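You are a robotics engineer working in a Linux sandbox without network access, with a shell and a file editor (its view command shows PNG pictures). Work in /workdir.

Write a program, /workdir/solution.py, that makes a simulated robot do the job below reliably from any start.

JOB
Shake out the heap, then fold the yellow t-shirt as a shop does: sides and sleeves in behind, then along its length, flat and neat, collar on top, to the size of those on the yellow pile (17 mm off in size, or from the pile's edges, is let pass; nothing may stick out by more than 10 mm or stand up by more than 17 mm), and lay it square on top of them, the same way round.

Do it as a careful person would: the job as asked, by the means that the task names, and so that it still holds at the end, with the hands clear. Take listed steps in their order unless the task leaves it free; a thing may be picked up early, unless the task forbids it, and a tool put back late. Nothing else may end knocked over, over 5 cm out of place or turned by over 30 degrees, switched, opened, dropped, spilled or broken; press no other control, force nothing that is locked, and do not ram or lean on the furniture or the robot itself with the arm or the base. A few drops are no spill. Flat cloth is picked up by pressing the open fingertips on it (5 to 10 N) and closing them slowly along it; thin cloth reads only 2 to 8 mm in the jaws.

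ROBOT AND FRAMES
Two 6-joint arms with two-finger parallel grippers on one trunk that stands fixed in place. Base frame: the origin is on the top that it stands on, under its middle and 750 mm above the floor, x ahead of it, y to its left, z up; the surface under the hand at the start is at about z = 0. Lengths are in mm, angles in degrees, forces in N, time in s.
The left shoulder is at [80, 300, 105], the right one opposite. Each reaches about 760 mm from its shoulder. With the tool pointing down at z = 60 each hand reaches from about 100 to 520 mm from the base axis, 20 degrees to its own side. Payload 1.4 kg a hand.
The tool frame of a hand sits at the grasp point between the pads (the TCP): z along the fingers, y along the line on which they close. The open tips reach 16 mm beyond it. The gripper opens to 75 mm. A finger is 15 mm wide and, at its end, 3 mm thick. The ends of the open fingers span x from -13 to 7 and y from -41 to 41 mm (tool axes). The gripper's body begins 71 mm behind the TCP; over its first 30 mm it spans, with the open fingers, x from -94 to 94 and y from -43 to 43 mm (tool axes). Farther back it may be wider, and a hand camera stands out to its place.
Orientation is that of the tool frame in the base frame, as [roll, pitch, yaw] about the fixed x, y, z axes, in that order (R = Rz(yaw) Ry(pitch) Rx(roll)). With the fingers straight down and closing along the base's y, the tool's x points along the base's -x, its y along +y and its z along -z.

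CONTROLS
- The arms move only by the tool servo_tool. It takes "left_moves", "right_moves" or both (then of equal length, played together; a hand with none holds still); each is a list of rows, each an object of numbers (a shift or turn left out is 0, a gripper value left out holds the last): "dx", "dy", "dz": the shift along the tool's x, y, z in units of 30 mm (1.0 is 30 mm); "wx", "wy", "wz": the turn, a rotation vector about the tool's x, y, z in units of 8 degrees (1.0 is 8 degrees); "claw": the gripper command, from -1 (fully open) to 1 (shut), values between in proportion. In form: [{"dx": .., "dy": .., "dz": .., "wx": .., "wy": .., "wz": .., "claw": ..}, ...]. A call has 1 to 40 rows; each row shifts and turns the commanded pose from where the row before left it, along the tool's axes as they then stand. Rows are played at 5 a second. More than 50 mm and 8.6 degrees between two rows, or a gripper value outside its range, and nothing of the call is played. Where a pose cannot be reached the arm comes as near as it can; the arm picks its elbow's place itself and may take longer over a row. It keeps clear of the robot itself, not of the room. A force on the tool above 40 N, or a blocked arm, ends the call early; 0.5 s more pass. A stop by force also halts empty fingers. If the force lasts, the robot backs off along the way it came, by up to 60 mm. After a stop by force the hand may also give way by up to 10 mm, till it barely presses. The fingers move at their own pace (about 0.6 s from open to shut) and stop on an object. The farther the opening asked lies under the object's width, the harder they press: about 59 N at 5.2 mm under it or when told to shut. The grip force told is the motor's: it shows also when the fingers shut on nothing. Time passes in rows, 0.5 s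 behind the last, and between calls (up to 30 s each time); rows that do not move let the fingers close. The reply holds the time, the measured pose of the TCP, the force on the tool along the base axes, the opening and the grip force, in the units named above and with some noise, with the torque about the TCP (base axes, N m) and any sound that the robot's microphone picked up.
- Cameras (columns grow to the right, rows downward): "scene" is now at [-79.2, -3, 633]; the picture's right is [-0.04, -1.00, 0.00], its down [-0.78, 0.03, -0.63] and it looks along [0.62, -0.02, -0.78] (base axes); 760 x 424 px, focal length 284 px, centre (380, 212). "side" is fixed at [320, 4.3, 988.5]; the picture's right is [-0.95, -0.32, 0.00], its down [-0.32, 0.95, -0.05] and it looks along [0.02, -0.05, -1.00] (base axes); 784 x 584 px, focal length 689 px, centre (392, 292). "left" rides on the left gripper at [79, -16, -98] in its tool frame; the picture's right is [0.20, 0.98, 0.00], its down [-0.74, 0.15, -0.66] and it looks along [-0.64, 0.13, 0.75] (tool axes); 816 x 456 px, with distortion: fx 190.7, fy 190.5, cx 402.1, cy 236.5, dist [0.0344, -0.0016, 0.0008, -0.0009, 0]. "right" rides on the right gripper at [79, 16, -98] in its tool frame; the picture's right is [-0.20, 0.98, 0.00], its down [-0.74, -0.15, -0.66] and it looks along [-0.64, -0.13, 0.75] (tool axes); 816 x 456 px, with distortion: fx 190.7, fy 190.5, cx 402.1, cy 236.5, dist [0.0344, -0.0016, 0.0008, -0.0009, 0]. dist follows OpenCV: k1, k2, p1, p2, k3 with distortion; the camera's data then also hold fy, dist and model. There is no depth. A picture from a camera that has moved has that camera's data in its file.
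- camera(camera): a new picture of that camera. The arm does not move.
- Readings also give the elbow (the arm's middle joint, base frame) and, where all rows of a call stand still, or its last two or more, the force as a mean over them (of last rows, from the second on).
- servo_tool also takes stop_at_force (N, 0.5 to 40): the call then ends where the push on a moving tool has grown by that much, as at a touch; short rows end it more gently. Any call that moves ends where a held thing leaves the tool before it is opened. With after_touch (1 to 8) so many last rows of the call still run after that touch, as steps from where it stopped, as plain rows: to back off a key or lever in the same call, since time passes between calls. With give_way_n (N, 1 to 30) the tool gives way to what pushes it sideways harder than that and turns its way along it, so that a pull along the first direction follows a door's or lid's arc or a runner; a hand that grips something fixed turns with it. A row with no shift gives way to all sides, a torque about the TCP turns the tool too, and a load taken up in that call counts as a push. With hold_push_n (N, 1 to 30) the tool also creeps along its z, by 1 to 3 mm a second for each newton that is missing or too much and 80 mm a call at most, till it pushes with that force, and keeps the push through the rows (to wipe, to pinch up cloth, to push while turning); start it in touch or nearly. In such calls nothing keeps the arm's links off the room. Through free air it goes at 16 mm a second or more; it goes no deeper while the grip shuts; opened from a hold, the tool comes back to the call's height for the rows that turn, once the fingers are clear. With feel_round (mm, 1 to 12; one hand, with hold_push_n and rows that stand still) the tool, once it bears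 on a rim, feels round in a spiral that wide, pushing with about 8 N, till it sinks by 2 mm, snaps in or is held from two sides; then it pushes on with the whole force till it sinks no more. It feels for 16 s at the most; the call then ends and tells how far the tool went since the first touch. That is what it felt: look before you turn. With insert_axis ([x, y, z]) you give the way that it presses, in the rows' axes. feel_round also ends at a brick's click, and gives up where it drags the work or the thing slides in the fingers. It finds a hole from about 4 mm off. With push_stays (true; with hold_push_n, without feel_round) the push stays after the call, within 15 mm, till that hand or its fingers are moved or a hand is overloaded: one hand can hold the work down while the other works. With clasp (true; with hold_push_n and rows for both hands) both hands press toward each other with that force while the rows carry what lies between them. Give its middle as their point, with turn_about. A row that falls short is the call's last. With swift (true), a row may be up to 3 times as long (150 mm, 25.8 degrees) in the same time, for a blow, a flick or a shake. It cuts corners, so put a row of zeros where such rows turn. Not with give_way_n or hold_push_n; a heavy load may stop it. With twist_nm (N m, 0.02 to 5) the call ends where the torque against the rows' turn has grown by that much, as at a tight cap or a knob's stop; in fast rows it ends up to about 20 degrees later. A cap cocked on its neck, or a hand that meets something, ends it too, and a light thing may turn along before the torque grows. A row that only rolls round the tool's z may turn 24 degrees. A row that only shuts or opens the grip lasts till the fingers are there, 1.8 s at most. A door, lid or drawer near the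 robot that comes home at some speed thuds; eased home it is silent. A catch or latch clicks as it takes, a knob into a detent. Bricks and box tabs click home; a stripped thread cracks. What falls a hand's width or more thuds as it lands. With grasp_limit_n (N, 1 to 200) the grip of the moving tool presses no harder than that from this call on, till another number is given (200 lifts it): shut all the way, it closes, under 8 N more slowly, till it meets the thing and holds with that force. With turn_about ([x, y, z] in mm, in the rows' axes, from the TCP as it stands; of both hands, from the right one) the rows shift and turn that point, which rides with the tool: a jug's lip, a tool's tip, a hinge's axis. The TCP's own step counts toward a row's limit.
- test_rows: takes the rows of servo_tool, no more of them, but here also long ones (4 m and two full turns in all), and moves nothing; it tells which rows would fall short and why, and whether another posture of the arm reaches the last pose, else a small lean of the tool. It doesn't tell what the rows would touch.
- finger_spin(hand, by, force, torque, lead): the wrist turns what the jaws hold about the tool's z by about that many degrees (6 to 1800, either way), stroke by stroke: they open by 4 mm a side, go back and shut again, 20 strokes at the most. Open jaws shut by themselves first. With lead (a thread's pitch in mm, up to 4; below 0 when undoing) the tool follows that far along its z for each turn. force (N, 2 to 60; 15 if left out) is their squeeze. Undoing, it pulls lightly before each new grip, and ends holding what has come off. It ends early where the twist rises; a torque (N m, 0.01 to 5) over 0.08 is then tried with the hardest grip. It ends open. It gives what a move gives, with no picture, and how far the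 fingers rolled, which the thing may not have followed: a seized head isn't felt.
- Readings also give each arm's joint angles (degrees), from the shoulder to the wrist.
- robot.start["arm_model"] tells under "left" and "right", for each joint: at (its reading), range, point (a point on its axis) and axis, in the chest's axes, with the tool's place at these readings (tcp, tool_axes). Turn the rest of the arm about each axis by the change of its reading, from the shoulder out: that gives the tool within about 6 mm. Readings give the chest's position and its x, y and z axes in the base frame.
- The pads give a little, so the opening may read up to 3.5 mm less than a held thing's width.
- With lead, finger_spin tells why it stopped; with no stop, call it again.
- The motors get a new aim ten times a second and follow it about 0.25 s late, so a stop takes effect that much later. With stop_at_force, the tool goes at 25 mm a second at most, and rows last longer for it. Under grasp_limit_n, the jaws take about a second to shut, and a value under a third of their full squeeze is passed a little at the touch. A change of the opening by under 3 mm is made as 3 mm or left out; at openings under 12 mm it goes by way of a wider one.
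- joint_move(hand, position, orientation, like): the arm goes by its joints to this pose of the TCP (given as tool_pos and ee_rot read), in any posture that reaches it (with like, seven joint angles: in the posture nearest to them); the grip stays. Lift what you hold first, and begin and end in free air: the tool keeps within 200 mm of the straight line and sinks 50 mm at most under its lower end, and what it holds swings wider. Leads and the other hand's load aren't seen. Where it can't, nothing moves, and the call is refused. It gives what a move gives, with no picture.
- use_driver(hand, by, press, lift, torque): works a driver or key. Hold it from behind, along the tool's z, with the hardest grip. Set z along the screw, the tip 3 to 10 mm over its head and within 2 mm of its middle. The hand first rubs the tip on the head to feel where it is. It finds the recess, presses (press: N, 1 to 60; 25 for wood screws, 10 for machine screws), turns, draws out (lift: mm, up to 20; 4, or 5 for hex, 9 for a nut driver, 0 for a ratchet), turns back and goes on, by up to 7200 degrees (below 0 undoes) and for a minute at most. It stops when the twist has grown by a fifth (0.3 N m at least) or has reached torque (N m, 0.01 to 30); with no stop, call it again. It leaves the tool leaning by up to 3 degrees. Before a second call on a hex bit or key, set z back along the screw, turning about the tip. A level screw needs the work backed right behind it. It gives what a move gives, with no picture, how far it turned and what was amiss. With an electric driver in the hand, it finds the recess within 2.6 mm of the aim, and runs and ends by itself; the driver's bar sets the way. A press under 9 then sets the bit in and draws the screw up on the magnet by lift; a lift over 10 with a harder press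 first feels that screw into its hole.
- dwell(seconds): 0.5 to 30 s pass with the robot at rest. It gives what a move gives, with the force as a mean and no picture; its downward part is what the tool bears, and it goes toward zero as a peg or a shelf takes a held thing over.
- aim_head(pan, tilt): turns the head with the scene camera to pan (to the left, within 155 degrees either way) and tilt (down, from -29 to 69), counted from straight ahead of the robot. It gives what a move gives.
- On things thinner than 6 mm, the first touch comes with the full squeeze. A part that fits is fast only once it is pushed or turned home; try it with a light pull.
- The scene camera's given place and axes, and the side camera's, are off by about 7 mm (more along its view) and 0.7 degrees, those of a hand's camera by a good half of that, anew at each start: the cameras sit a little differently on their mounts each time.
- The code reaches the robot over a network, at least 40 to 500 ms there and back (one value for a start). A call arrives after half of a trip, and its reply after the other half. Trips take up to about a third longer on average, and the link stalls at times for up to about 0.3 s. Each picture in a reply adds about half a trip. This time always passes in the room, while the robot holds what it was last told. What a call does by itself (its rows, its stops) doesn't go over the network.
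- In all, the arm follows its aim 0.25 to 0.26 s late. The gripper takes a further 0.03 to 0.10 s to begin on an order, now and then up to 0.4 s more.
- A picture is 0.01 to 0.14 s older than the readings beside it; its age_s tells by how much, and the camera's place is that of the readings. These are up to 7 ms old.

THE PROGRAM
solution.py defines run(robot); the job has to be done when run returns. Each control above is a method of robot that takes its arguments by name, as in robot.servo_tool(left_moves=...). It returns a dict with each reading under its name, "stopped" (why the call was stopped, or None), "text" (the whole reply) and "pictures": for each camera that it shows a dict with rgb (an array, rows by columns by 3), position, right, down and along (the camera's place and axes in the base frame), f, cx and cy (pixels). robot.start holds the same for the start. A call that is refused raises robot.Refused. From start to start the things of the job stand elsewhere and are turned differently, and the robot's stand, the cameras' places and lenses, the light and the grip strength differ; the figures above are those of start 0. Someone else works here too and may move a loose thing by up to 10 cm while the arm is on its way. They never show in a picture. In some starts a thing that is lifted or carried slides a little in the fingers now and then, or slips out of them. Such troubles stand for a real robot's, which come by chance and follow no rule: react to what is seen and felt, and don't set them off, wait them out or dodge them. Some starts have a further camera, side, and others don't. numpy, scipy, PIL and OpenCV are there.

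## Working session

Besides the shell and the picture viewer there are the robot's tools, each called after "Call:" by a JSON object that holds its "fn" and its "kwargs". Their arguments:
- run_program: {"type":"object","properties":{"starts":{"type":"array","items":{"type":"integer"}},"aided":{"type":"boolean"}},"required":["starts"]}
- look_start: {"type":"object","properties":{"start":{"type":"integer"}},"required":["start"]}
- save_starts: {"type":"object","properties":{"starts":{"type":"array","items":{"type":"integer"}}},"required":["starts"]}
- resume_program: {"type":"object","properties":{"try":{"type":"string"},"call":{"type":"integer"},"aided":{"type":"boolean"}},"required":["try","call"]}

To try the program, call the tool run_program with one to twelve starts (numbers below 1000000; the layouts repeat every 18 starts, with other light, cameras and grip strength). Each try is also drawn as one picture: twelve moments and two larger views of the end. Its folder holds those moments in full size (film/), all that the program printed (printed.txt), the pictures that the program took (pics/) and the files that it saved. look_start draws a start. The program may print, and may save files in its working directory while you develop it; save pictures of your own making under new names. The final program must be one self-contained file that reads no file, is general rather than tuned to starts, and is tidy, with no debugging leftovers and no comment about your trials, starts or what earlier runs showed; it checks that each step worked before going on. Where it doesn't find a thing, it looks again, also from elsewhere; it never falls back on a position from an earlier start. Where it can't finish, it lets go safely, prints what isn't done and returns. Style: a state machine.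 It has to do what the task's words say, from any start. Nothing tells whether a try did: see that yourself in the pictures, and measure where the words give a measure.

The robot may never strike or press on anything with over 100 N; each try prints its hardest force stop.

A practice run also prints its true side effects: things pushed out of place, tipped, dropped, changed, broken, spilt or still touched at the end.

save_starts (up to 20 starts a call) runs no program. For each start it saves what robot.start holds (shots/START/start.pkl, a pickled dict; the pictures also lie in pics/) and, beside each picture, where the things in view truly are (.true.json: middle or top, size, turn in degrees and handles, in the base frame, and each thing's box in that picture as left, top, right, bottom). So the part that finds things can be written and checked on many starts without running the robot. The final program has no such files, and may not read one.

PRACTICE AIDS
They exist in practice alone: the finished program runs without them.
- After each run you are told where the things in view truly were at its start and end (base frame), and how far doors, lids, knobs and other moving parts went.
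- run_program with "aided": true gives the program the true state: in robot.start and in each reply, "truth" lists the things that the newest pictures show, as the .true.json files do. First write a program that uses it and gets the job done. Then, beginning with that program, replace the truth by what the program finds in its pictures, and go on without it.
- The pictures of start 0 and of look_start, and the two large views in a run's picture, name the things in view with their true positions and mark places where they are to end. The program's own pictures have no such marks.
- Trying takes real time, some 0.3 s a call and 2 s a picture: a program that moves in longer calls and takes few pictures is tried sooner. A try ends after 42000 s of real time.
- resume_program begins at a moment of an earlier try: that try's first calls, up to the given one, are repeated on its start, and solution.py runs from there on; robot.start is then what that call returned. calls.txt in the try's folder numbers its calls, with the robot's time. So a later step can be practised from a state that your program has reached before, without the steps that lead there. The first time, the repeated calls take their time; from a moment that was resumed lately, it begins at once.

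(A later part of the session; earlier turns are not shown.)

```bash
cd /workdir && cat src/c_vision.py
```

```text
# ------------------------------------------------------------------ seeing

PILE_TOP, RIM_TOP, TRAY_MARGIN = 46.0, 22.0, 25.0


class Frame:
    """A place on the table with a heading: u runs along the heading, v to its left."""

    def __init__(self, origin, heading=0.0):
        self.origin, self.heading = np.array(origin[:2], float), float(heading)

    def place(self, uv):
        return self.origin + np.asarray(uv, float) @ turn2(self.heading).T

    def local(self, xy):
        return (np.asarray(xy, float)[..., :2] - self.origin) @ turn2(self.heading)

    def point(self, u, v, z):
        return at(self.place([u, v]), z)

    def moved(self, u, v, turn=0.0):
        return Frame(self.place([u, v]), self.heading + turn)

    def near(self, other, distance, turn):
        return np.linalg.norm(self.origin - other.origin) < distance and abs(wrap(self.heading - other.heading)) < turn

    def box(self, half_length, half_width):
        return self.place(np.array([[1, 1], [1, -1], [-1, -1], [-1, 1]]) * [half_length, half_width])


BASE = Frame((0, 0))


def raster(first, second, step):
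    return np.stack(np.meshgrid(np.arange(*first, step), np.arange(*second, step), indexing="ij"), -1)


def raised(xy, z):
    return np.concatenate([xy, np.broadcast_to(z, xy.shape[:-1])[..., None]], -1)


def pieces(mask, least=1):
    """The connected pieces of a mask, the largest first."""
    labels, _ = ndimage.label(mask)
    sizes = np.bincount(labels.ravel())[1:]
    return [labels == k + 1 for k in np.argsort(-sizes)[:8] if sizes[k] >= least]


class View:
    """A picture, sorted by colour into yellow cloth (with its print), wood and dark things."""

    def __init__(self, picture):
        self.picture = picture
        self.position = np.array(picture["position"], float)
        self.axes = np.array([picture["right"], picture["down"], picture["along"]], float)
        rgb = cv2.GaussianBlur(picture["rgb"][..., :3].astype(np.float32), (0, 0), 0.7) + 6
        warmth, redness = np.log(rgb[..., 0] / rgb[..., 2]), np.log(rgb[..., 0] / rgb[..., 1])
        self.light = rgb.mean(-1)
        vivid = warmth[warmth > 0.85]
        level = np.clip(np.median(vivid) - 0.33, 0.6, 0.9) if vivid.size > 300 else 0.72
        yellow = ndimage.binary_opening((warmth > level) & (redness < 0.6 * warmth), np.ones((2, 2)))
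        self.wood = (warmth > level - 0.55) & (warmth < level - 0.1) & (redness < 0.3 * warmth + 0.04)
        if yellow.any():
            sheen = (warmth > level - 0.24) & (redness > np.median(redness[yellow]) - 0.09) & (redness < 0.6 * warmth)
            yellow = ndimage.binary_dilation(yellow, iterations=4, mask=sheen)
        self.dark = (warmth < level - 0.45) & (self.light < 0.8 * np.median(self.light[self.wood | yellow]))
        self.ink = ((warmth < level - 1.15) | (redness > np.maximum(0.6, 0.75 * warmth))) & (self.light > 20)
        holes, _ = ndimage.label(ndimage.binary_fill_holes(yellow) & ~yellow)
        self.print = np.isin(holes, np.setdiff1d(holes[self.ink], 0))
        self.cloth = yellow | self.print

    def pixels(self, points):
        p = self.picture
        x, y, z = np.moveaxis((points - self.position) @ self.axes.T, -1, 0)
        x, y = x / np.maximum(z, 1e-3), y / np.maximum(z, 1e-3)
        k1, k2, p1, p2, k3 = p["dist"] if p.get("dist") is not None else np.zeros(5)
        r2 = np.minimum(x * x + y * y, 9.0)
        scale = 1 + r2 * (k1 + r2 * (k2 + r2 * k3))
        u = p["cx"] + p["f"] * (x * scale + 2 * p1 * x * y + p2 * (r2 + 2 * x * x))
        v = p["cy"] + (p.get("fy") or p["f"]) * (y * scale + p1 * (r2 + 2 * y * y) + 2 * p2 * x * y)
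        return np.where((z > 1)[..., None], np.clip(np.stack([u, v], -1) - 0.5, -9e3, 9e3), -9e3).astype(np.float32)

    def sample(self, image, points):
        pixels = self.pixels(points).reshape(len(points), -1, 2)
        return cv2.remap(image.astype(np.float32), pixels, None, cv2.INTER_LINEAR).reshape(points.shape[:-1])

    def shows(self, mask, points):
        return self.sample(mask, points) > 0.5

    def covers(self, points):
        return self.shows(np.ones_like(self.light), points)

    def plainness(self, points):
        """1 where cloth without a print shows, -1 elsewhere."""
        return 2 * self.sample(self.cloth & ~self.print, points) - 1

    def ignore(self, points):
        """Takes no cloth from the part of the picture that these points span."""
        if ((points - self.position) @ self.axes[2]).min() > 20:
            spanned = np.zeros(self.light.shape, np.uint8)
            cv2.fillConvexPoly(spanned, cv2.convexHull(np.round(self.pixels(points)).astype(np.int32)), 1)
            self.cloth, self.print = self.cloth & (spanned == 0), self.print & (spanned == 0)


class HandView(View):
    """A picture of a hand's camera, with the place of that hand's fingers."""

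    def __init__(self, picture, tcp, frame, opening):
        super().__init__(picture)
        self.eye, self.frame, self.opening = (self.position - tcp) @ frame, frame, opening

    def covers(self, points):
        rays = (points - self.position) @ self.frame
        crossing = self.eye + rays * ((7.0 - self.eye[0]) / np.minimum(rays[..., 0], -1e-3))[..., None]
        out, back = abs(crossing[..., 1]) - self.opening / 2, TIP - crossing[..., 2]
        hidden = (back > -7) & (out < 9 + 0.8 * back) & ((out > -7 - 0.1 * back) | (back > 50))
        return super().covers(points) & ~hidden


class Shape:
    """A silhouette as a mask on a raster, with ways to measure its outline."""

    def __init__(self, mask, grid, marked=None):
        self.mask, self.grid = mask, grid
        self.step = grid[1, 0, 0] - grid[0, 0, 0]
        self.points = grid[mask]
        self.area = len(self.points) * self.step ** 2
        self.marks = grid[mask & marked] if marked is not None else grid[:0, 0]
        self.print_area = len(self.marks) * self.step ** 2

    def extent(self, axis):
        return self.points[:, axis].min(), self.points[:, axis].max()

    def tip(self, way, depth=4.0):
        """The point that lies farthest in a direction."""
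        along = self.points @ unit(way)
        outer = self.points[along > along.max() - depth]
        middle = outer[np.argmin(np.linalg.norm(outer - np.median(outer, 0), axis=1))]
        return middle + (along.max() - middle @ unit(way)) * unit(way)

    def core(self):
        """The middle of the part that lies deepest inside."""
        depth = ndimage.distance_transform_edt(np.pad(self.mask, 1))[1:-1, 1:-1]
        return self.grid[pieces(depth > 0.6 * depth.max())[0]].mean(0)

    def inward(self, point, reach=45.0):
        """The direction from a point of the outline into the cloth near it."""
        return unit(self.points[np.linalg.norm(self.points - point, axis=1) < reach].mean(0) - point)

    def border(self, axis, sign, low, high):
        """The outermost points along an axis, for the stretch of the other axis from low to high."""
        mask, grid = (self.mask, self.grid) if axis == 1 else (self.mask.T, self.grid.swapaxes(0, 1))
        mask, grid = (mask[:, ::-1], grid[:, ::-1]) if sign > 0 else (mask, grid)
        lines = np.flatnonzero(mask.any(1) & (grid[:, 0, 1 - axis] >= low) & (grid[:, 0, 1 - axis] <= high))
        if len(lines) < 3:
            raise Trouble("an edge is not where it was expected")
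        return grid[lines, mask[lines].argmax(1)] + sign * self.step / 2 * np.eye(2)[axis]

    def edge(self, axis, sign, low, high):
        """A straight edge: its place at the middle of the stretch, and its slope."""
        points = self.border(axis, sign, low, high)
        along, across = points[:, 1 - axis] - (low + high) / 2, points[:, axis]
        half = len(points) // 2
        slope = np.median((across[-half:] - across[:half]) / (along[-half:] - along[:half]))
        return float(np.median(across - slope * along)), float(slope)

    def bulge(self, axis, sign, low, high):
        """How far anything sticks out of a straight edge."""
        place, slope = self.edge(axis, sign, low, high)
        points = self.border(axis, sign, low - 30, high + 30)
        return (sign * (points[:, axis] - place - slope * (points[:, 1 - axis] - (low + high) / 2))).max()


class Drape(Shape):
    """The silhouette of cloth that hangs from a height, as v and z, and the straight line that its lower edge follows."""

    def __init__(self, mask, grid, marked, top):
        super().__init__(mask, grid, marked)
        self.top = top

        def band(tilt, low, high):
            v, z = ((self.points - [0, top]) @ turn2(tilt)).T
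            bottom = np.percentile(z, 0.3)
            return v[(z >= bottom + low) & (z < bottom + high)], -bottom

        self.tilt = max(np.arange(-40.0, 41.0, 2.0), key=lambda tilt: len(band(tilt, 0, 32)[0]))
        edge, self.depth = band(self.tilt, 0, 32)
        self.breadth = 6.0 * len(np.unique(np.round(edge / 6)))
        self.middle = (edge.min() + edge.max()) / 2
        self.overhang = np.ptp(band(self.tilt, 0, 110)[0]) - self.breadth

    def depths(self):
        """How far down the cloth reaches, at some places near its middle."""
        return np.array([self.top - self.points[abs(self.points[:, 0] - v) < 8, 1].min(initial=self.top)
                         for v in np.arange(-100, 101, 40)])

    def print_depth(self):
        """How far down the print hangs, or None where it does not show."""
        return self.top - self.marks[:, 1].mean() if self.print_area > 2000 else None


def lying(view, frame, u_range, v_range, heights=(4.0,), step=2.0, least=3000.0):
    """The largest piece of cloth in a part of a frame; of a thick thing, what shows at all the heights."""
    grid = raster(u_range, v_range, step)
    mask = np.all([view.shows(view.cloth, raised(frame.place(grid), z)) for z in heights], 0)
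    found = pieces(mask, least / step ** 2)
    if not found:
        raise Trouble("no cloth is seen on the table")
    return Shape(found[0], grid, view.shows(view.print, raised(frame.place(grid), max(heights))))


def hanging(view, frame, v_range, top):
    """The cloth that hangs in the upright plane u = 0 of a frame, as v and height."""
    grid = raster(v_range, (-40.0, top), 3.0)
    points = raised(frame.place(grid[..., :1] * [0, 1]), grid[..., 1])
    found = [piece for piece in pieces(view.shows(view.cloth, points), 400) if grid[piece][:, 1].max() > top - 90]
    if not found:
        raise Trouble("no cloth hangs from the hand")
    return Drape(found[0], grid, view.shows(view.print, points), top)


def table_edges(views):
    """The four edges of the table top, each as its outward normal and its distance from the origin."""
    grid = raster((-900.0, 900.0), (-900.0, 900.0), 6.0)
    radius, floor = np.linalg.norm(grid, axis=-1), raised(grid, 0.0)
    seen = np.any([view.covers(floor) for view in views], 0) & (radius < 900)
    wood = ndimage.binary_opening(np.any([view.shows(view.wood, floor) for view in views], 0) & seen, np.ones((5, 5)))
    top = np.any([piece & (radius[piece].min() < 480) for piece in pieces(wood, 300)] + [radius < 20], 0)
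    rim = top & ~ndimage.binary_erosion(top) & ndimage.binary_erosion(seen, iterations=3)
    if rim.sum() < 100:
        raise Trouble("the table top is not seen")

    def edge_along(heading):
        inner, outer = np.percentile(grid[top][::5] @ direction(heading), [93, 100])
        counts, bins = np.histogram(grid[rim] @ direction(heading), np.arange(inner, outer + 16, 4))
        counts = np.convolve(counts, [1, 1, 1], "same")
        return counts.max(), bins[counts.argmax()] + 5 if counts.max() > 25 else outer

    heading = max(np.arange(-60.0, 30.0), key=lambda angle: sum(edge_along(angle + 90 * k)[0] ** 2 for k in range(4)))
    return [(direction(heading + 90 * k), float(edge_along(heading + 90 * k)[1])) for k in range(4)]


class Folded:
    """A folded shirt: its frame (at its middle, heading from the collar to the fold), length and width."""

    def __init__(self, view, frame, heights):
        for _ in range(3):
            shape = lying(view, frame, (-170, 170), (-150, 150), heights, 1.5)
            (near, far), (right, left) = shape.extent(0), shape.extent(1)
            middle = (left + right) / 2
            sides = [shape.edge(1, sign, 0.7 * near + 0.3 * far, 0.1 * near + 0.9 * far) for sign in (1, -1)]
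            fold = shape.edge(0, 1, middle - 0.33 * (left - right), middle + 0.33 * (left - right))
            self.length, self.width = fold[0] - near, sides[0][0] - sides[1][0]
            turn = np.degrees(np.arctan(np.median([sides[0][1], sides[1][1], -fold[1]])))
            frame = frame.moved((fold[0] + near) / 2, (sides[0][0] + sides[1][0]) / 2, turn)
        self.frame, self.shape = frame, shape


class Spread:
    """A shirt that lies with its hem toward the robot: its frame (at the hem's middle), length and half width."""

    def __init__(self, view, frame, height=4.0):
        for _ in range(3):
            shape = lying(view, frame, (-70, 520), (-290, 290), (height,))
            hem = shape.edge(0, -1, -55, 55)[0]
            (left, left_slope), (right, right_slope) = (shape.edge(1, sign, hem + 40, hem + 220) for sign in (1, -1))
            self.length, self.half = shape.extent(0)[1] - hem, (left - right) / 2
            turn = np.degrees(np.arctan((left_slope + right_slope) / 2))
            frame = frame.moved(hem + 130, (left + right) / 2, turn).moved(-130, 0)
        self.frame, self.shape = frame, lying(view, frame, (-70, 520), (-290, 290), (height,))


def pile_guess(view):
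    """The rough frame of the yellow pile: the piece of cloth with a print on it and a dark tray round it."""
    grid = raster((0.0, 760.0), (-760.0, 760.0), 4.0)
    cloth = view.shows(view.cloth, raised(grid, PILE_TOP - 4)) & view.shows(view.cloth, raised(grid, RIM_TOP))
    dark, marked = view.shows(view.dark, raised(grid, RIM_TOP)), view.shows(view.print, raised(grid, PILE_TOP))
    for piece in pieces(cloth, 25000 / 16):
        away = ndimage.distance_transform_edt(~piece) * 4
        if dark[(away > 6) & (away < 18)].mean() > 0.3 and (piece & marked).sum() > 80:
            middle, _, angle = cv2.minAreaRect(grid[piece].astype(np.float32))
            fold_way = bearing(grid[piece & marked].mean(0) - middle)
            return Frame(middle, fold_way + wrap(4 * (angle - fold_way)) / 4)
    return None
```

```bash
cd /workdir && cat src/d_skills.py
```

```text
# ------------------------------------------------------------------ skills

HOVER, RIM_LEAN, ASLANT = 30.0, 16.0, 10.0
CAMERA = np.array([79.0, -16.0, -98.0])


class Spot:
    """A place to pinch, as the head's camera sees it, with the hand's attitude and opening.

    The outline round the focus, which lies between the heights, guides the hand. A hand that scoops does not press:
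    it skims the table as it shuts, and moves by so much."""

    def __init__(self, xy, att, gap, heights=(4.0,), floor=2.0, focus=None, scoop=None):
        self.xy, self.att, self.gap, self.heights, self.scoop = xy, att, gap, heights, scoop
        self.focus = xy if focus is None else focus
        x, y, z = tool_frame(att[:2], att[2])[2]
        self.touch = floor + 7 * abs(x) + (gap / 2 + 3) * abs(y) - TIP * z


def facing(frame, hand, twist, forward, inward=0.0):
    """A hand's attitude in a frame: turned toward the other hand, its fingertips swung forward and inward."""
    return np.append(turn2(frame.heading) @ [forward, -SIDE[hand] * inward], frame.heading - SIDE[hand] * twist)


def pitched(frame, hand, inward, pitch):
    """The attitude of a hand that holds an edge which runs across a frame: leaned inward, then pitched about that edge.

    Both hands also lean toward the tray's side, which gives the left one reach and lifts the right one's camera."""
    att = facing(frame, hand, 90, 0, inward + SIDE[hand] * ASLANT)
    return attitude_of(rotation(-pitch * at(direction(frame.heading + 90), 0.0)) @ tool_frame(att[:2], att[2]))


class Skills:
    """Looking, pinching, shaking, laying down and sliding the tray."""

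    def __init__(self, robot):
        self.robot, self.arms = robot, Arms(robot)
        self.head = None
        self.edges = []
        self.pile = self.pile_size = self.home = None
        # What a hand's readings have to be more than the true place, sideways and upward.
        self.offset, self.level = {hand: np.zeros(2) for hand in HANDS}, {hand: 0.0 for hand in HANDS}

    # Looking

    def picture(self, camera):
        picture, arms = self.robot.camera(camera=camera)["pictures"][camera], self.arms
        return HandView(picture, arms.tcp(camera), arms.frame(camera), arms.opening(camera)) if camera in HANDS else View(picture)

    def look(self, pan, tilt):
        if self.head != (round(pan), tilt):
            self.head = (round(pan), tilt)
            self.arms.reading = self.robot.aim_head(pan=self.head[0], tilt=tilt)
        return self.picture("scene")

    def look_at_shirt(self, tilt=57, aside=0):
        view = self.look(aside, tilt)
        corners = self.pile.box(*self.pile_size / 2 + 12)
        view.ignore(np.concatenate([raised(corners, 0.0), raised(corners, PILE_TOP)]))
        return view

    def look_at_hanging(self, hands):
        middle = np.mean([self.arms.tcp(hand) for hand in hands], 0)
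        return hanging(self.look_at_shirt(45), Frame(middle), (-240.0, 240.0), middle[2])

    def match(self, hand, view, scene, spot):
        """Matches the cloth round a spot in the hand's picture to the head's, and keeps the offset between them."""
        step, reach = 1.5, 24
        wide = raster(*[(-(40 + reach) * step, (40.5 + reach) * step)] * 2, step)
        near, shifts = wide[reach:-reach, reach:-reach], wide[40:-40, 40:-40]
        weight, seen, expected = np.exp(-(near ** 2).sum(-1) / (2 * 33.0 ** 2)), 1.0, 1.0
        for z in spot.heights:
            points = raised(spot.focus + self.offset[hand] + near, z + self.level[hand])
            weight *= view.covers(points)
            seen = np.minimum(seen, view.plainness(points))
            expected = np.minimum(expected, scene.plainness(raised(spot.focus + wide, z)))
        seen = seen * weight / max(weight.sum(), 1.0)
        score = cv2.matchTemplate(expected.astype(np.float32), seen.astype(np.float32), cv2.TM_CCORR)
        best = np.unravel_index(np.argmax(score - 0.05 * (shifts ** 2).sum(-1) / 20.0 ** 2), score.shape)
        if score[best] < 0.6 or abs(shifts[best]).max() > (reach - 1) * step:
            raise Trouble("the cloth is no longer where it was seen")
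        self.offset[hand] = self.offset[hand] - shifts[best]
        return np.linalg.norm(shifts[best])

    def temper_offsets(self):
        """Offsets change from place to place; of those found last, only a moderate part is kept."""
        self.offset = {hand: np.clip(offset, -18, 18) for hand, offset in self.offset.items()}
        self.level = {hand: np.clip(level, -10, 10) for hand, level in self.level.items()}

    def match_all(self, views, scene, spots):
        return max([self.match(hand, views[hand], scene, spot) for hand, spot in spots.items()])

    # Handling cloth

    def rest(self, hands=HANDS, high=False):
        x, z = (270.0, 400.0) if high else (330.0, 230.0)
        return Leg({hand: self.arms.goal(hand, np.array([x, SIDE[hand] * 320, z])) for hand in hands}, free=True)

    def shifted(self, hands, by, gap=None):
        return {hand: Goal(by=by, gap=gap) for hand in hands}

    def abreast(self, u, half, z, v=0.0, rise=0.0):
        """A leg for both hands to the two sides of a place, the left one raised by as much as the right is lowered."""
        return Leg({hand: self.arms.goal(hand, BASE.point(u, v + side * half, z + side * rise))
                    for hand, side in SIDE.items()})

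    def along_hem(self, frame, u, half, z, lean, twist=90.0, **pace):
        """A leg for hands that hold the hem flat between their pads."""
        return Leg({hand: Goal(frame.point(u, side * half, z), facing(frame, hand, twist, lean))
                    for hand, side in SIDE.items()}, **pace)

    def overhang(self, xy):
        """How far places lie beyond the table's edge."""
        return np.max([xy @ normal - offset for normal, offset in self.edges], 0)

    def on_table(self, xy, margin):
        """The nearest place that lies so far inside the table's edges."""
        for normal, offset in self.edges:
            xy = xy - max(xy @ normal - offset + margin, 0) * normal
        return xy

    def over(self, spots, height, firm=True, **pace):
        return Leg({hand: Goal(at(spot.xy + self.offset[hand], spot.touch + self.level[hand] + height), spot.att, spot.gap, firm)
                    for hand, spot in spots.items()}, **pace)

    def press(self, spots):
        """Presses the open fingertips down till they bear, and keeps the level at which they do."""
        arms = self.arms
        give = {hand: np.linalg.norm(spot.xy - shoulder(hand)[:2]) / 22 - 2 if spot.scoop is None else 8.0
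                for hand, spot in spots.items()}
        legs = [self.over(spots, 15.0, pace=22)]
        for _ in range(4):
            arms.move(legs + [Leg({hand: Goal(at(spot.xy + self.offset[hand], spot.touch + self.level[hand] - give[hand]), firm=True)
                                   for hand, spot in spots.items()}, pace=8)])
            self.level.update({hand: arms.tcp(hand)[2] - spot.touch for hand, spot in spots.items()})
            if all(arms.tcp(hand)[2] - arms.pos[hand][2] > 2 + 0.4 * give[hand] for hand in spots):
                return give
            legs = []
        raise Trouble("the fingertips do not meet the table")

    def hover(self, spots):
        """Brings the hands over their spots; returns the pictures of their cameras."""
        self.arms.move([self.over(spots, HOVER + 45, False, free=True), self.over(spots, HOVER)])
        return {hand: self.picture(hand) for hand in spots}

    def pinch(self, spots, scene):
        """Sets the open fingertips on their spots, undoes the slide that the soft arm makes in pressing, and shuts them."""
        arms, views = self.arms, self.hover(spots)
        self.match_all(views, scene, spots)
        give = self.press(spots)
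        if self.match_all(views, scene, spots) > 4.6:
            arms.move([Leg({hand: Goal(at(arms.pos[hand], arms.tcp(hand)[2] + 12), firm=True) for hand in spots})])
            give = self.press(spots)
        settle, shut = {}, {}
        for hand, spot in spots.items():
            sink, scoop = (give[hand], np.zeros(3)) if spot.scoop is None else (0.0, spot.scoop)
            settle[hand] = Goal(by=(arms.pos[hand] - arms.tcp(hand)) * [1, 1, -1] - sink * UP, firm=True)
            shut[hand] = Goal(by=scoop, gap=15.0, firm=True)
        arms.move([Leg(settle, pace=8), Leg(shut, pace=5), Leg({hand: Goal(gap=0.0, firm=True) for hand in spots})])

    def take(self, find_spots, least=0.7):
        """Looks, pinches the spots that find_spots gives for the picture, and tries anew if the fingers hold too little."""
        self.temper_offsets()
        for tries_left in (2, 1, 0):
            scene = self.look_at_shirt()
            spots = find_spots(scene)
            try:
                self.pinch(spots, scene)
                self.check_grip(spots, least if tries_left else 0.7)
                return spots
            except Trouble as trouble:
                log('=   retry', trouble)
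                if not isinstance(trouble, Blocked):
                    self.offset.update({hand: np.zeros(2) for hand in spots})
                self.arms.move(self.release(spots) + [self.rest(spots)])
                if not tries_left:
                    raise

    def spots(self, frame, wishes, gap, play=45.0):
        """The spots for hands that are to pinch at (u, v, heading) of a frame."""
        places = {hand: frame.place(wish[:2]) for hand, wish in wishes.items()}
        atts = self.arms.stance({hand: (places[hand] + self.offset[hand], frame.heading + wish[2])
                                 for hand, wish in wishes.items()}, play)
        return {hand: Spot(places[hand], atts[hand], gap) for hand in wishes}

    def tip_spot(self, hand, shape, way):
        """The spot at which the fingers straddle the tip of the cloth that points farthest in a direction."""
        tip = shape.tip(way)
        inward = shape.inward(tip)
        straight = bearing(radial(hand, tip))
        heading = straight + np.clip(wrap(2 * (bearing(inward) - straight)) / 2, -45, 45)
        return self.spots(BASE, {hand: (*(tip + 18 * inward), heading)}, 42.0)

    def arcs(self, ends, bow):
        """The legs that turn pinched edges over, each on a bow from where it lies to its end, a place and attitude."""
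        def on_bow(hand, angle):
            start, (end, att), share = at(self.arms.pos[hand], TIP), ends[hand], (1 - np.cos(angle)) / 2
            height = bow * np.linalg.norm(end[:2] - start[:2]) / 2
            return Goal(start + (end - start) * share + height * np.sin(angle) * UP,
                        self.arms.att[hand] + (att - self.arms.att[hand]) * share)

        return [Leg({hand: on_bow(hand, angle) for hand in ends}, pace=34) for angle in np.radians([25, 55, 90, 125, 155, 180])]

    def check_grip(self, hands, least=0.7):
        if min(self.arms.opening(hand) for hand in hands) < least:
            raise Trouble("the fingers hold too little")

    def release(self, hands, gap=30.0, rise=65.0, away=(0.0, 0.0)):
        return [Leg({hand: Goal(gap=gap) for hand in hands}), Leg({hand: Goal(by=at(away, rise)) for hand in hands})]

    def smooth_off(self, heading, hands=HANDS):
        """The legs that let go of an edge which stands in the jaws, and stroke it over in a direction."""
        way = direction(heading)
        return [Leg(self.shifted(hands, at(9 * way, 0.0), 22.0), rows=2),
                Leg(self.shifted(hands, at(22 * way, 14.0)), pace=16), Leg(self.shifted(hands, 55 * UP))]

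    def pat(self, hand, places, heading, floor):
        """Pats cloth flat with the open fingertips, which feel for the level at the first of the places."""
        att = self.arms.stance({hand: (np.mean(places, 0), heading)}, 20.0)[hand]
        spots = [{hand: Spot(place, att, 44.0, floor=floor)} for place in places]
        self.temper_offsets()
        self.arms.move([self.over(spots[0], 70.0, False, free=True)])
        self.press(spots[0])
        legs = [self.over(spots[0], 42.0, False)]
        for spot in spots[1:]:
            legs += [self.over(spot, 42.0, False), self.over(spot, -7.0, False, pace=25), self.over(spot, 42.0, False)]
        self.arms.move(legs + [self.rest([hand])])

    def shake(self, hands, stroke=100.0, times=2):
        arms = self.arms
        tops = {hand: arms.pos[hand].copy() for hand in hands}
        arms.play({hand: [arms.row_to(hand, tops[hand] - drop * UP, arms.att[hand], 0.0)
                          for drop in (stroke, 0.0) * times] for hand in hands}, swift=True)
        self.check_grip(hands)

    def tauten(self, limit, step=20.0):
        """Parts the hands till the cloth between them pulls; returns half of its span."""
        def half(place):
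            return (place("left")[1] - place("right")[1]) / 2

        def part(by):
            self.arms.move([Leg({hand: Goal(by=(0.0, side * by, 0.0)) for hand, side in SIDE.items()})])

        while half(self.arms.pos.get) - half(self.arms.tcp) < 7 and half(self.arms.pos.get) < limit:
            part(step)
        strain = half(self.arms.pos.get) - half(self.arms.tcp)
        if strain > 13:
            part(7 - strain)
        self.check_grip(HANDS)
        return half(self.arms.tcp)

    def holding_hands(self):
        return [hand for hand in HANDS if self.arms.gap[hand] == 0 and self.arms.opening(hand) > 0.7]

    def let_go(self):
        """Lowers what is held to the free part of the table, opens the hands and withdraws them."""
        arms = self.arms
        aloft = [hand for hand in self.holding_hands() if arms.pos[hand][2] > 110]
        idle = [hand for hand in HANDS if hand not in aloft]

        def carried(z):
            shift = self.on_table(np.array([340.0, 70.0]), 150) - np.mean([arms.pos[hand][:2] for hand in aloft], 0)
            return [Leg({hand: arms.goal(hand, at(arms.pos[hand][:2] + shift, z)) for hand in aloft})]

        steps = [lambda: self.release(idle)] * bool(idle) + [lambda hand=hand: [self.rest([hand])] for hand in idle]
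        steps += [lambda: carried(420), lambda: carried(140), lambda: self.release(aloft, 45)[:1],
                  lambda: [self.rest(aloft)]] * bool(aloft)
        for legs in steps:
            try:
                arms.move(legs(), grasp_limit_n=200)
            except (Trouble, self.robot.Refused):
                continue

    # The tray

    def find_pile(self):
        """Finds the bare pile: where it was last, or else anywhere on the table."""
        self.arms.move([self.rest(high=True)])
        pans = [] if self.pile is None else [bearing(self.pile.origin + [80, 0])]
        for pan in pans + [-35, 0, 35, -70, 70]:
            view = self.look(pan, 54)
            guess = pile_guess(view)
            if guess is not None and view.covers(raised(guess.box(150, 125), RIM_TOP)).all():
                found = Folded(view, guess, (PILE_TOP - 6, RIM_TOP))
                self.pile = found.frame
                return view, found
        raise Trouble("the yellow pile is not seen")

    def look_from_above(self):
        """A picture of the pile, for which the right hand holds its camera straight over it."""
        att = facing(self.pile, "right", -90, 30, 13)
        place = at(self.pile.origin, 390) - tool_frame(att[:2], att[2]) @ (CAMERA * [1, -1, 1])
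        self.arms.move([Leg({"right": Goal(place, att, 20.0)}), Leg({}, rows=2)])
        return self.picture("right")

    def rim_goal(self, pile, z, out=0.0, gap=None):
        place = pile.point(0, -self.pile_size[1] / 2 - TRAY_MARGIN - out, z)
        att = self.arms.leaned_clear("right", at(place, max(z, 70)), facing(pile, "right", 0, 0, RIM_LEAN), direction(pile.heading))
        return {"right": Goal(place, att, gap, z < 70)}

    def sight_rim(self):
        """Brings the right hand over the middle of the tray's right rim; returns the pile's frame as that hand reads it."""
        pile, grid = self.pile, raster((-90.0, 0.0), (-60.0, 80.0), 1.0)
        legs = [Leg(self.rim_goal(pile, 150, 10, 22.0))]
        for _ in range(3):
            self.arms.move(legs + [Leg(self.rim_goal(pile, 70, 6))])
            view, rim = self.picture("right"), pile.moved(0, -self.pile_size[1] / 2 - TRAY_MARGIN)
            tray = pieces(view.shows(view.dark, raised(rim.place(grid), RIM_TOP)), 300)
            across = np.percentile(Shape(tray[0], grid).border(1, -1, -90, 0)[:, 1], 70) if tray else -np.inf
            if across < -55:
                break
            pile, legs = pile.moved(0, across + 2), []
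            if abs(across) < 22:
                return pile
        raise Trouble("the tray's rim is not where it was seen")

    def slide_tray(self, target):
        """Takes the tray by the middle of its right rim and slides it till the pile is at the target."""
        arms, pile = self.arms, self.sight_rim()
        target = Frame(target.origin + pile.origin - self.pile.origin, target.heading)
        for aside in (0.0, -6.0, 6.0):
            arms.move([Leg(self.rim_goal(pile, 50, 6 + aside)), Leg(self.rim_goal(pile, 25, 6 + aside), pace=9)])
            if arms.tcp("right")[2] < 33:
                pile, target = pile.moved(0, -aside), target.moved(0, -aside)
                break
            arms.move([Leg(self.shifted(["right"], 28 * UP))])
        else:
            raise Trouble("the fingers do not get down round the tray's rim")
        arms.move([Leg(self.rim_goal(pile, 25, 0, 0.0), rows=2)], grasp_limit_n=25)
        self.check_grip(["right"])
        self.home = self.home or self.pile
        arms.move([Leg(self.rim_goal(target, 26), pace=18)])
        lag = (arms.pos["right"] - arms.tcp("right"))[:2]
        arms.move([Leg(self.rim_goal(Frame(target.origin + lag, target.heading), 26), pace=12)])
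        arms.move([Leg(self.rim_goal(target, 26, 2, 16.0)), Leg(self.rim_goal(target, 60, 10), pace=20),
                   Leg(self.rim_goal(target, 150, 20))], grasp_limit_n=200)
        self.pile = Frame(target.origin - pile.origin + self.pile.origin, target.heading)
```

```bash
cd /workdir && sed -n 1,270p src/e_job.py
```

```text
# ------------------------------------------------------------------ the job

PARKED, BESIDE = (310.0, -395.0), (392.0, -215.0)
ROUNDED_EDGES = (8.0, 6.0)
FOLD_ALLOWANCE, TAPER, CUFF = 10.0, 0.052, 310.0
SCOOP_PITCH, SCOOP_GAP, SCOOP_START, SCOOP_END = 32.0, 64.0, -14.0, 28.0
MOST_REGRIPS, MOST_ATTEMPTS, MOST_TROUBLES = 14, 5, 30
LAST_START, TIME_LIMIT = 1700.0, 2400.0
STEPS = ("shaking the heap out", "folding the sides in", "folding the shirt along its length",
         "laying it square on the pile")


class Spoilt(Trouble):
    """The shirt does not lie as a state needs it; it has to be shaken out anew."""


class Job(Skills):
    """The state machine. A state looks, checks what it finds, acts, and returns the next state."""

    def __init__(self, robot):
        super().__init__(robot)
        self.holder, self.holds_end, self.turned, self.regrips = "left", False, False, 0
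        self.half_span, self.drape, self.spreads = 0.0, None, 0
        self.bench = self.hem = self.shirt = self.lean = None
        self.sides_open = []
        self.bare = self.on_pile = None
        self.steps_done, self.attempts = 0, 1

    def survey(self):
        """Finds the table's edges, and a frame to fold in, turned no more than it takes to have both cuffs on the table."""
        self.edges = table_edges([self.look(pan, 52) for pan in (45, 0, -45)])
        self.arms.walls = [edge for edge in self.edges if abs(wrap(bearing(edge[0]) - 150)) < 90]
        benches = [Frame((390 + abs(turn), -1.5 * turn), turn).moved(-390, 0) for turn in (0, -5, 5, -10, 10, -15, 15)]
        self.bench = min(benches, key=lambda bench: max(*self.overhang(bench.place([[400, 235], [400, -235]])), 0))
        return self.park_tray

    def park_tray(self):
        """Slides the tray out of the room that the spread shirt needs."""
        found = self.find_pile()[1]
        self.pile_size = np.array([found.length, found.width]) + ROUNDED_EDGES
        if self.bench.local(self.pile.box(*self.pile_size / 2 + TRAY_MARGIN))[:, 1].max() < -250:
            return self.grab_heap
        self.slide_tray(self.bench.moved(*PARKED))
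        return self.park_tray

    # Shaking out

    def find_heap(self):
        for aside in (15, -25, 55):
            try:
                return lying(self.look_at_shirt(54, aside), BASE, (80, 640), (-480, 640), (55.0,), 4.0).core()
            except Trouble:
                continue
        raise Trouble("the heap is not seen")

    def grab(self, hand, place, heights):
        """Shuts a hand on cloth from above, lower each time till it holds some."""
        arms = self.arms
        for z in heights:
            arms.move([Leg({hand: Goal(gap=OPEN_GAP)}), Leg({hand: arms.goal(hand, at(place, z + 70))}),
                       Leg({hand: arms.goal(hand, at(place, z))}, pace=30), Leg({hand: Goal(gap=15.0)}, rows=3),
                       Leg({hand: Goal(gap=0.0)})])
            if arms.opening(hand) > 0.7:
                return
        raise Trouble("the fingers got no hold of the shirt")

    def grab_heap(self):
        arms = self.arms
        arms.move([self.rest(high=True)])
        place = self.find_heap()
        hand = "left" if place[1] > -130 else "right"
        arms.move([Leg({hand: arms.goal(hand, at(place, 230.0))}), Leg({hand: Goal(gap=OPEN_GAP)})])
        place = place + lying(self.picture(hand), Frame(place), (-190, 190), (-190, 190), (55.0,), 4.0).core()
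        self.grab(hand, place, (76.0, 40.0, 4.0))
        self.holder, self.holds_end, self.regrips = hand, False, 0
        return self.hang

    def dangling(self, hands, u, v, z):
        """A leg for the holder, at v on its own side, and for the other hand next to it."""
        places = {hand: (v, z) if hand == self.holder else (v - 130, max(z - 80, 50)) for hand in hands}
        return Leg({hand: self.arms.goal(hand, BASE.point(u, SIDE[self.holder] * v, z))
                    for hand, (v, z) in places.items()})

    def take_lowest(self, hands, keep):
        """Trails the lowest tip of the hanging shirt on the table, and has the hand that is not the holder take it."""
        side, taker = SIDE[self.holder], OTHER[self.holder]
        length = np.clip(self.arms.tcp(self.holder)[2] - self.look_at_hanging(hands).extent(1)[0], 200, 525)
        keep = keep and length > (390 if len(hands) == 1 else 225)
        start = np.array([250.0, -80.0 if len(hands) == 1 else -10.0])
        legs = [self.dangling(hands, *start + share * ([425, 210] - start), max(length + z, 60))
                for share, z in ((0.0, 25), (0.62, -65), (1.0, -200))]
        letting_go = [hand for hand in hands if hand == taker or not keep]
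        if not keep:
            legs.append(self.dangling(hands, *self.on_table(np.array([410.0, 200.0 * side]), 45) * [1, side], 70))
        if letting_go:
            legs += self.release(letting_go, 45) + [self.rest(letting_go)]
        self.arms.move(legs)
        self.take(lambda scene: self.tip_spot(taker, lying(scene, BASE, (120, 480), (-220, 220)), (-1, -0.7 * side)))
        self.holder, self.holds_end = taker, True
        return self.stretch if keep else self.hang

    def hang(self):
        """Hangs the shirt from one hand and shakes it. What hangs lowest is a corner of the hem or a cuff."""
        hands, other = [self.holder], OTHER[self.holder]
        self.count_regrip()
        self.arms.move([Leg(self.shifted(hands, 60 * UP)),
                        Leg({**self.dangling(hands, 330, 40, 220).goals, **self.rest([other]).goals}),
                        self.dangling(hands, 330, 20, 550)])
        self.shake(hands)
        return self.take_lowest(hands, self.holds_end)

    def stretch(self):
        """Pulls the shirt taut between the hands and shakes it."""
        lift = Leg({hand: Goal(by=np.array([0, SIDE[hand] * 25 * (self.arms.pos[OTHER[hand]][2] > 40), 70]))
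                    for hand in HANDS if self.arms.pos[hand][2] < 40})
        self.arms.move([lift, self.abreast(380, 130, 240), self.abreast(400, 130, 490)])
        self.half_span = self.tauten(255)
        self.shake(HANDS)
        self.drape = self.look_at_hanging(HANDS)
        return self.choose_regrip

    def count_regrip(self):
        self.regrips += 1
        if self.regrips > MOST_REGRIPS:
            raise Spoilt("the shirt does not come open")

    def choose_regrip(self):
        """Where a whole edge hangs below, both hands take its corners; else one hand takes the lowest tip."""
        drape = self.drape
        self.count_regrip()
        self.turned, self.spreads = False, 0
        if drape.depth > 175 + 3.5 * abs(drape.tilt) and 225 < drape.breadth < 335 and drape.overhang < 45:
            return self.lay_lower_edge
        apex = drape.tip((0, -1), 10.0)[0]
        if drape.depth < 300 and abs(apex) > 40:
            self.holder = "right" if apex > 0 else "left"
        return self.untwist if drape.depth < 130 and self.half_span < 190 else self.trade

    def untwist(self):
        """One hand lets go of a shirt that is wound round itself."""
        self.arms.move([Leg({OTHER[self.holder]: Goal(gap=45.0)}, rows=3)])
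        return self.hang

    def trade(self):
        """The holder keeps its grip, and the other hand gives up its own for the lowest tip."""
        self.arms.move([self.dangling(HANDS, 350, 65, 520)])
        self.shake(HANDS)
        return self.take_lowest(HANDS, True)

    def lay_lower_edge(self):
        """Levels the lower edge of the hanging shirt and trails it onto the table, so that it points to the robot."""
        drape = self.drape
        half, rise = (self.half_span - 14) * direction(-np.clip(drape.tilt, -30, 30))
        v, depth = np.clip(-drape.middle, -50, 50), min(0.8 * drape.depth + 82, 420)
        for near in (232, 256, 280, 304):
            way_down = [self.abreast(u, half, depth + z, v, rise)
                        for u, z in ((near + 20, 75), (near, 28), (near + 100, -18), (450, -55), (455, -125))]
            if self.arms.plan(way_down[:3])[2] < 0.4:
                break
        log('=   lay from', near)
        self.arms.move(way_down[:2] + [Leg({}, rows=3)] + way_down[2:] + [self.abreast(445, min(half, 165), 58, v)]
                       + self.release(HANDS, 40, 80) + [self.rest()])
        self.hem = Frame((320, 0))
        return self.take_hem

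    def turn_over(self):
        """Sets the hem down and swings it round, so far that each hand can take the other's corner."""
        def holding(u, v, z, turn):
            frame = Frame((u, v), turn)
            return Leg({hand: Goal(frame.point(0, SIDE[hand] * 138, z), facing(frame, hand, 80 - 25 * SIDE[hand], 0))
                        for hand in HANDS})

        way_down = ((370, 110, 450, -30), (285, 200, 420, -55), (300, 120, 190, -55), (320, 25, 28, -55))
        swing = [Leg({"left": Goal(BASE.point(u, v, 28), facing(BASE, "left", twist, 0))})
                 for u, v, twist in ((470, -30, 130), (452, -165, 150))]
        self.arms.move([holding(*step) for step in way_down] + self.smooth_off(-75, ["right"])
                       + [self.rest(["right"])])
        self.arms.move(swing + self.smooth_off(-110, ["left"]) + [self.rest()])
        self.hem, self.turned = Frame((330, -110), 66), True
        return self.take_hem

    def hem_corners(self, scene):
        """The spots on the near edge of the cloth, just inside its corners, at which the fingers close across it."""
        shape = lying(scene, self.hem, (-130, 130), (-250, 250))
        left, right = (shape.tip((-1.7, side)) for side in (1, -1))
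        turn = bearing(left - right) - 90
        if np.linalg.norm(left - right) < 200 or abs(turn) > 40:
            raise Spoilt("the hem does not lie open")
        frame = self.hem.moved(*(left + right) / 2, turn)
        shape = lying(scene, frame, (-90, 90), (-260, 260))
        wishes = {}
        for hand in HANDS:
            side = SIDE[hand]
            v = shape.edge(1, side, 10, 36)[0]
            u = shape.edge(0, -1, *sorted([v - 30 * side, v - 6 * side]))[0]
            wishes[hand] = (u + 5, v - 13 * side, -90 * side)
        self.half_span = (wishes["left"][1] - wishes["right"][1]) / 2
        return self.spots(frame, wishes, 34.0)

    def take_hem(self):
        """Shakes the shirt by the corners of its near edge, and tells whether that is the hem, with the print to the robot."""
        self.take(self.hem_corners)
        log('=   hem half', I(self.half_span))
        if not 118 < self.half_span < 165:
            return self.stretch
        half = self.half_span = max(self.half_span + 4, 140)
        self.arms.move([Leg(self.shifted(HANDS, 70 * UP)), self.along_hem(BASE, 380, half - 8, 240, 45),
                        self.along_hem(BASE, 420, half, 490, 82)])
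        self.shake(HANDS)
        self.drape = self.look_at_hanging(HANDS)
        depths, print_depth = self.drape.depths(), self.drape.print_depth()
        whole = np.median(depths) > (350 if print_depth is None else 332) and min(depths) > 230
        if not whole or (print_depth is not None and print_depth < 180):
            return self.choose_regrip
        return self.turn_over if print_depth is None and not self.turned else self.spread

    def spread(self):
        """Draws the shirt out over the table's edge, so that it lies face down with its hem toward the robot."""
        bench, half = self.bench, self.half_span
        dip = [self.along_hem(bench, u, half, z, lean)
               for u, z, lean in ((350, 450, 80), (460, 330, 70), (575, 215, 55), (590, 460, 80))]
        draw = [self.along_hem(bench, 590, half, 440, 78, rows=3), self.along_hem(bench, 244, half, 118, 20, 62),
                self.along_hem(bench, 128, half - 2, 24, 20, 48, pace=30)]
        self.arms.move(dip + draw + self.release(HANDS, 24, 70) + [self.rest()])
        self.hem, self.spreads = bench.moved(122, 0), self.spreads + 1
        return self.check_spread

    def check_spread(self):
        """The shirt has to lie face down, open and square to the robot, with both sleeves out."""
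        shirt = Spread(self.look_at_shirt(), self.hem)
        reach = min(SIDE[hand] * shirt.shape.tip((0, SIDE[hand]))[1] for hand in HANDS) - shirt.half
        log('=   spread', I([shirt.length, shirt.half, *[SIDE[hand] * shirt.shape.tip((0, SIDE[hand]))[1] for hand in HANDS], shirt.frame.heading]), I(shirt.frame.origin))
        self.turned = shirt.shape.print_area < 1500
        if self.turned and shirt.half > 142 and reach > 12 and abs(wrap(shirt.frame.heading - self.bench.heading)) < 7:
            self.shirt, self.sides_open, self.steps_done = shirt.frame, list(HANDS), 1
            return self.fold_side
        if self.spreads > 2:
            raise Spoilt("the shirt does not lie flat")
        return self.take_hem

    # Folding

    def fold_side(self):
        """Turns one side in, by its cuff and its corner of the hem together."""
        own = self.sides_open[0]
        side, gap, askew = SIDE[own], 30.0, self.bench.heading
        outward = side * direction(self.shirt.heading + 90)

        def cuff_and_corner(scene):
            shape = lying(scene, self.shirt, (-40, 500), (-290, 290))
            border = shape.border(1, side, 220, 440)
            border = border[self.overhang(self.shirt.place(border)) < -12]
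            outer = border[side * border[:, 1] > (side * border[:, 1]).max(initial=0) - 32]
            if not len(outer):
                raise Spoilt("the sleeve does not lie on the table")
            u, v = outer[len(outer) // 2]
            near = max(22.0, 150 - self.shirt.place([0, 150 * side])[0])
            corner = shape.edge(1, side, near - 12, near + 18)[0]
            wishes = {own: (u, v - 8 * side, 0.0), OTHER[own]: (near, corner - 6 * side, -askew)}
            return self.spots(self.shirt, wishes, gap, 20.0)

        ends = {}
        for hand, spot in self.take(cuff_and_corner).items():
            u, v = self.shirt.local(spot.xy)
            flap = side * v - (self.pile_size[1] / 2 + FOLD_ALLOWANCE + TAPER * (u - CUFF))
            place = self.shirt.place([u + 2 * TAPER * flap - 4 * (hand != own), v - 2 * side * flap]) + self.offset[hand]
            ends[hand] = at(place, 28.0), spot.att + at(18 * outward, 2 * askew * (hand != own))
        self.arms.move(self.arcs(ends, 0.92))
```

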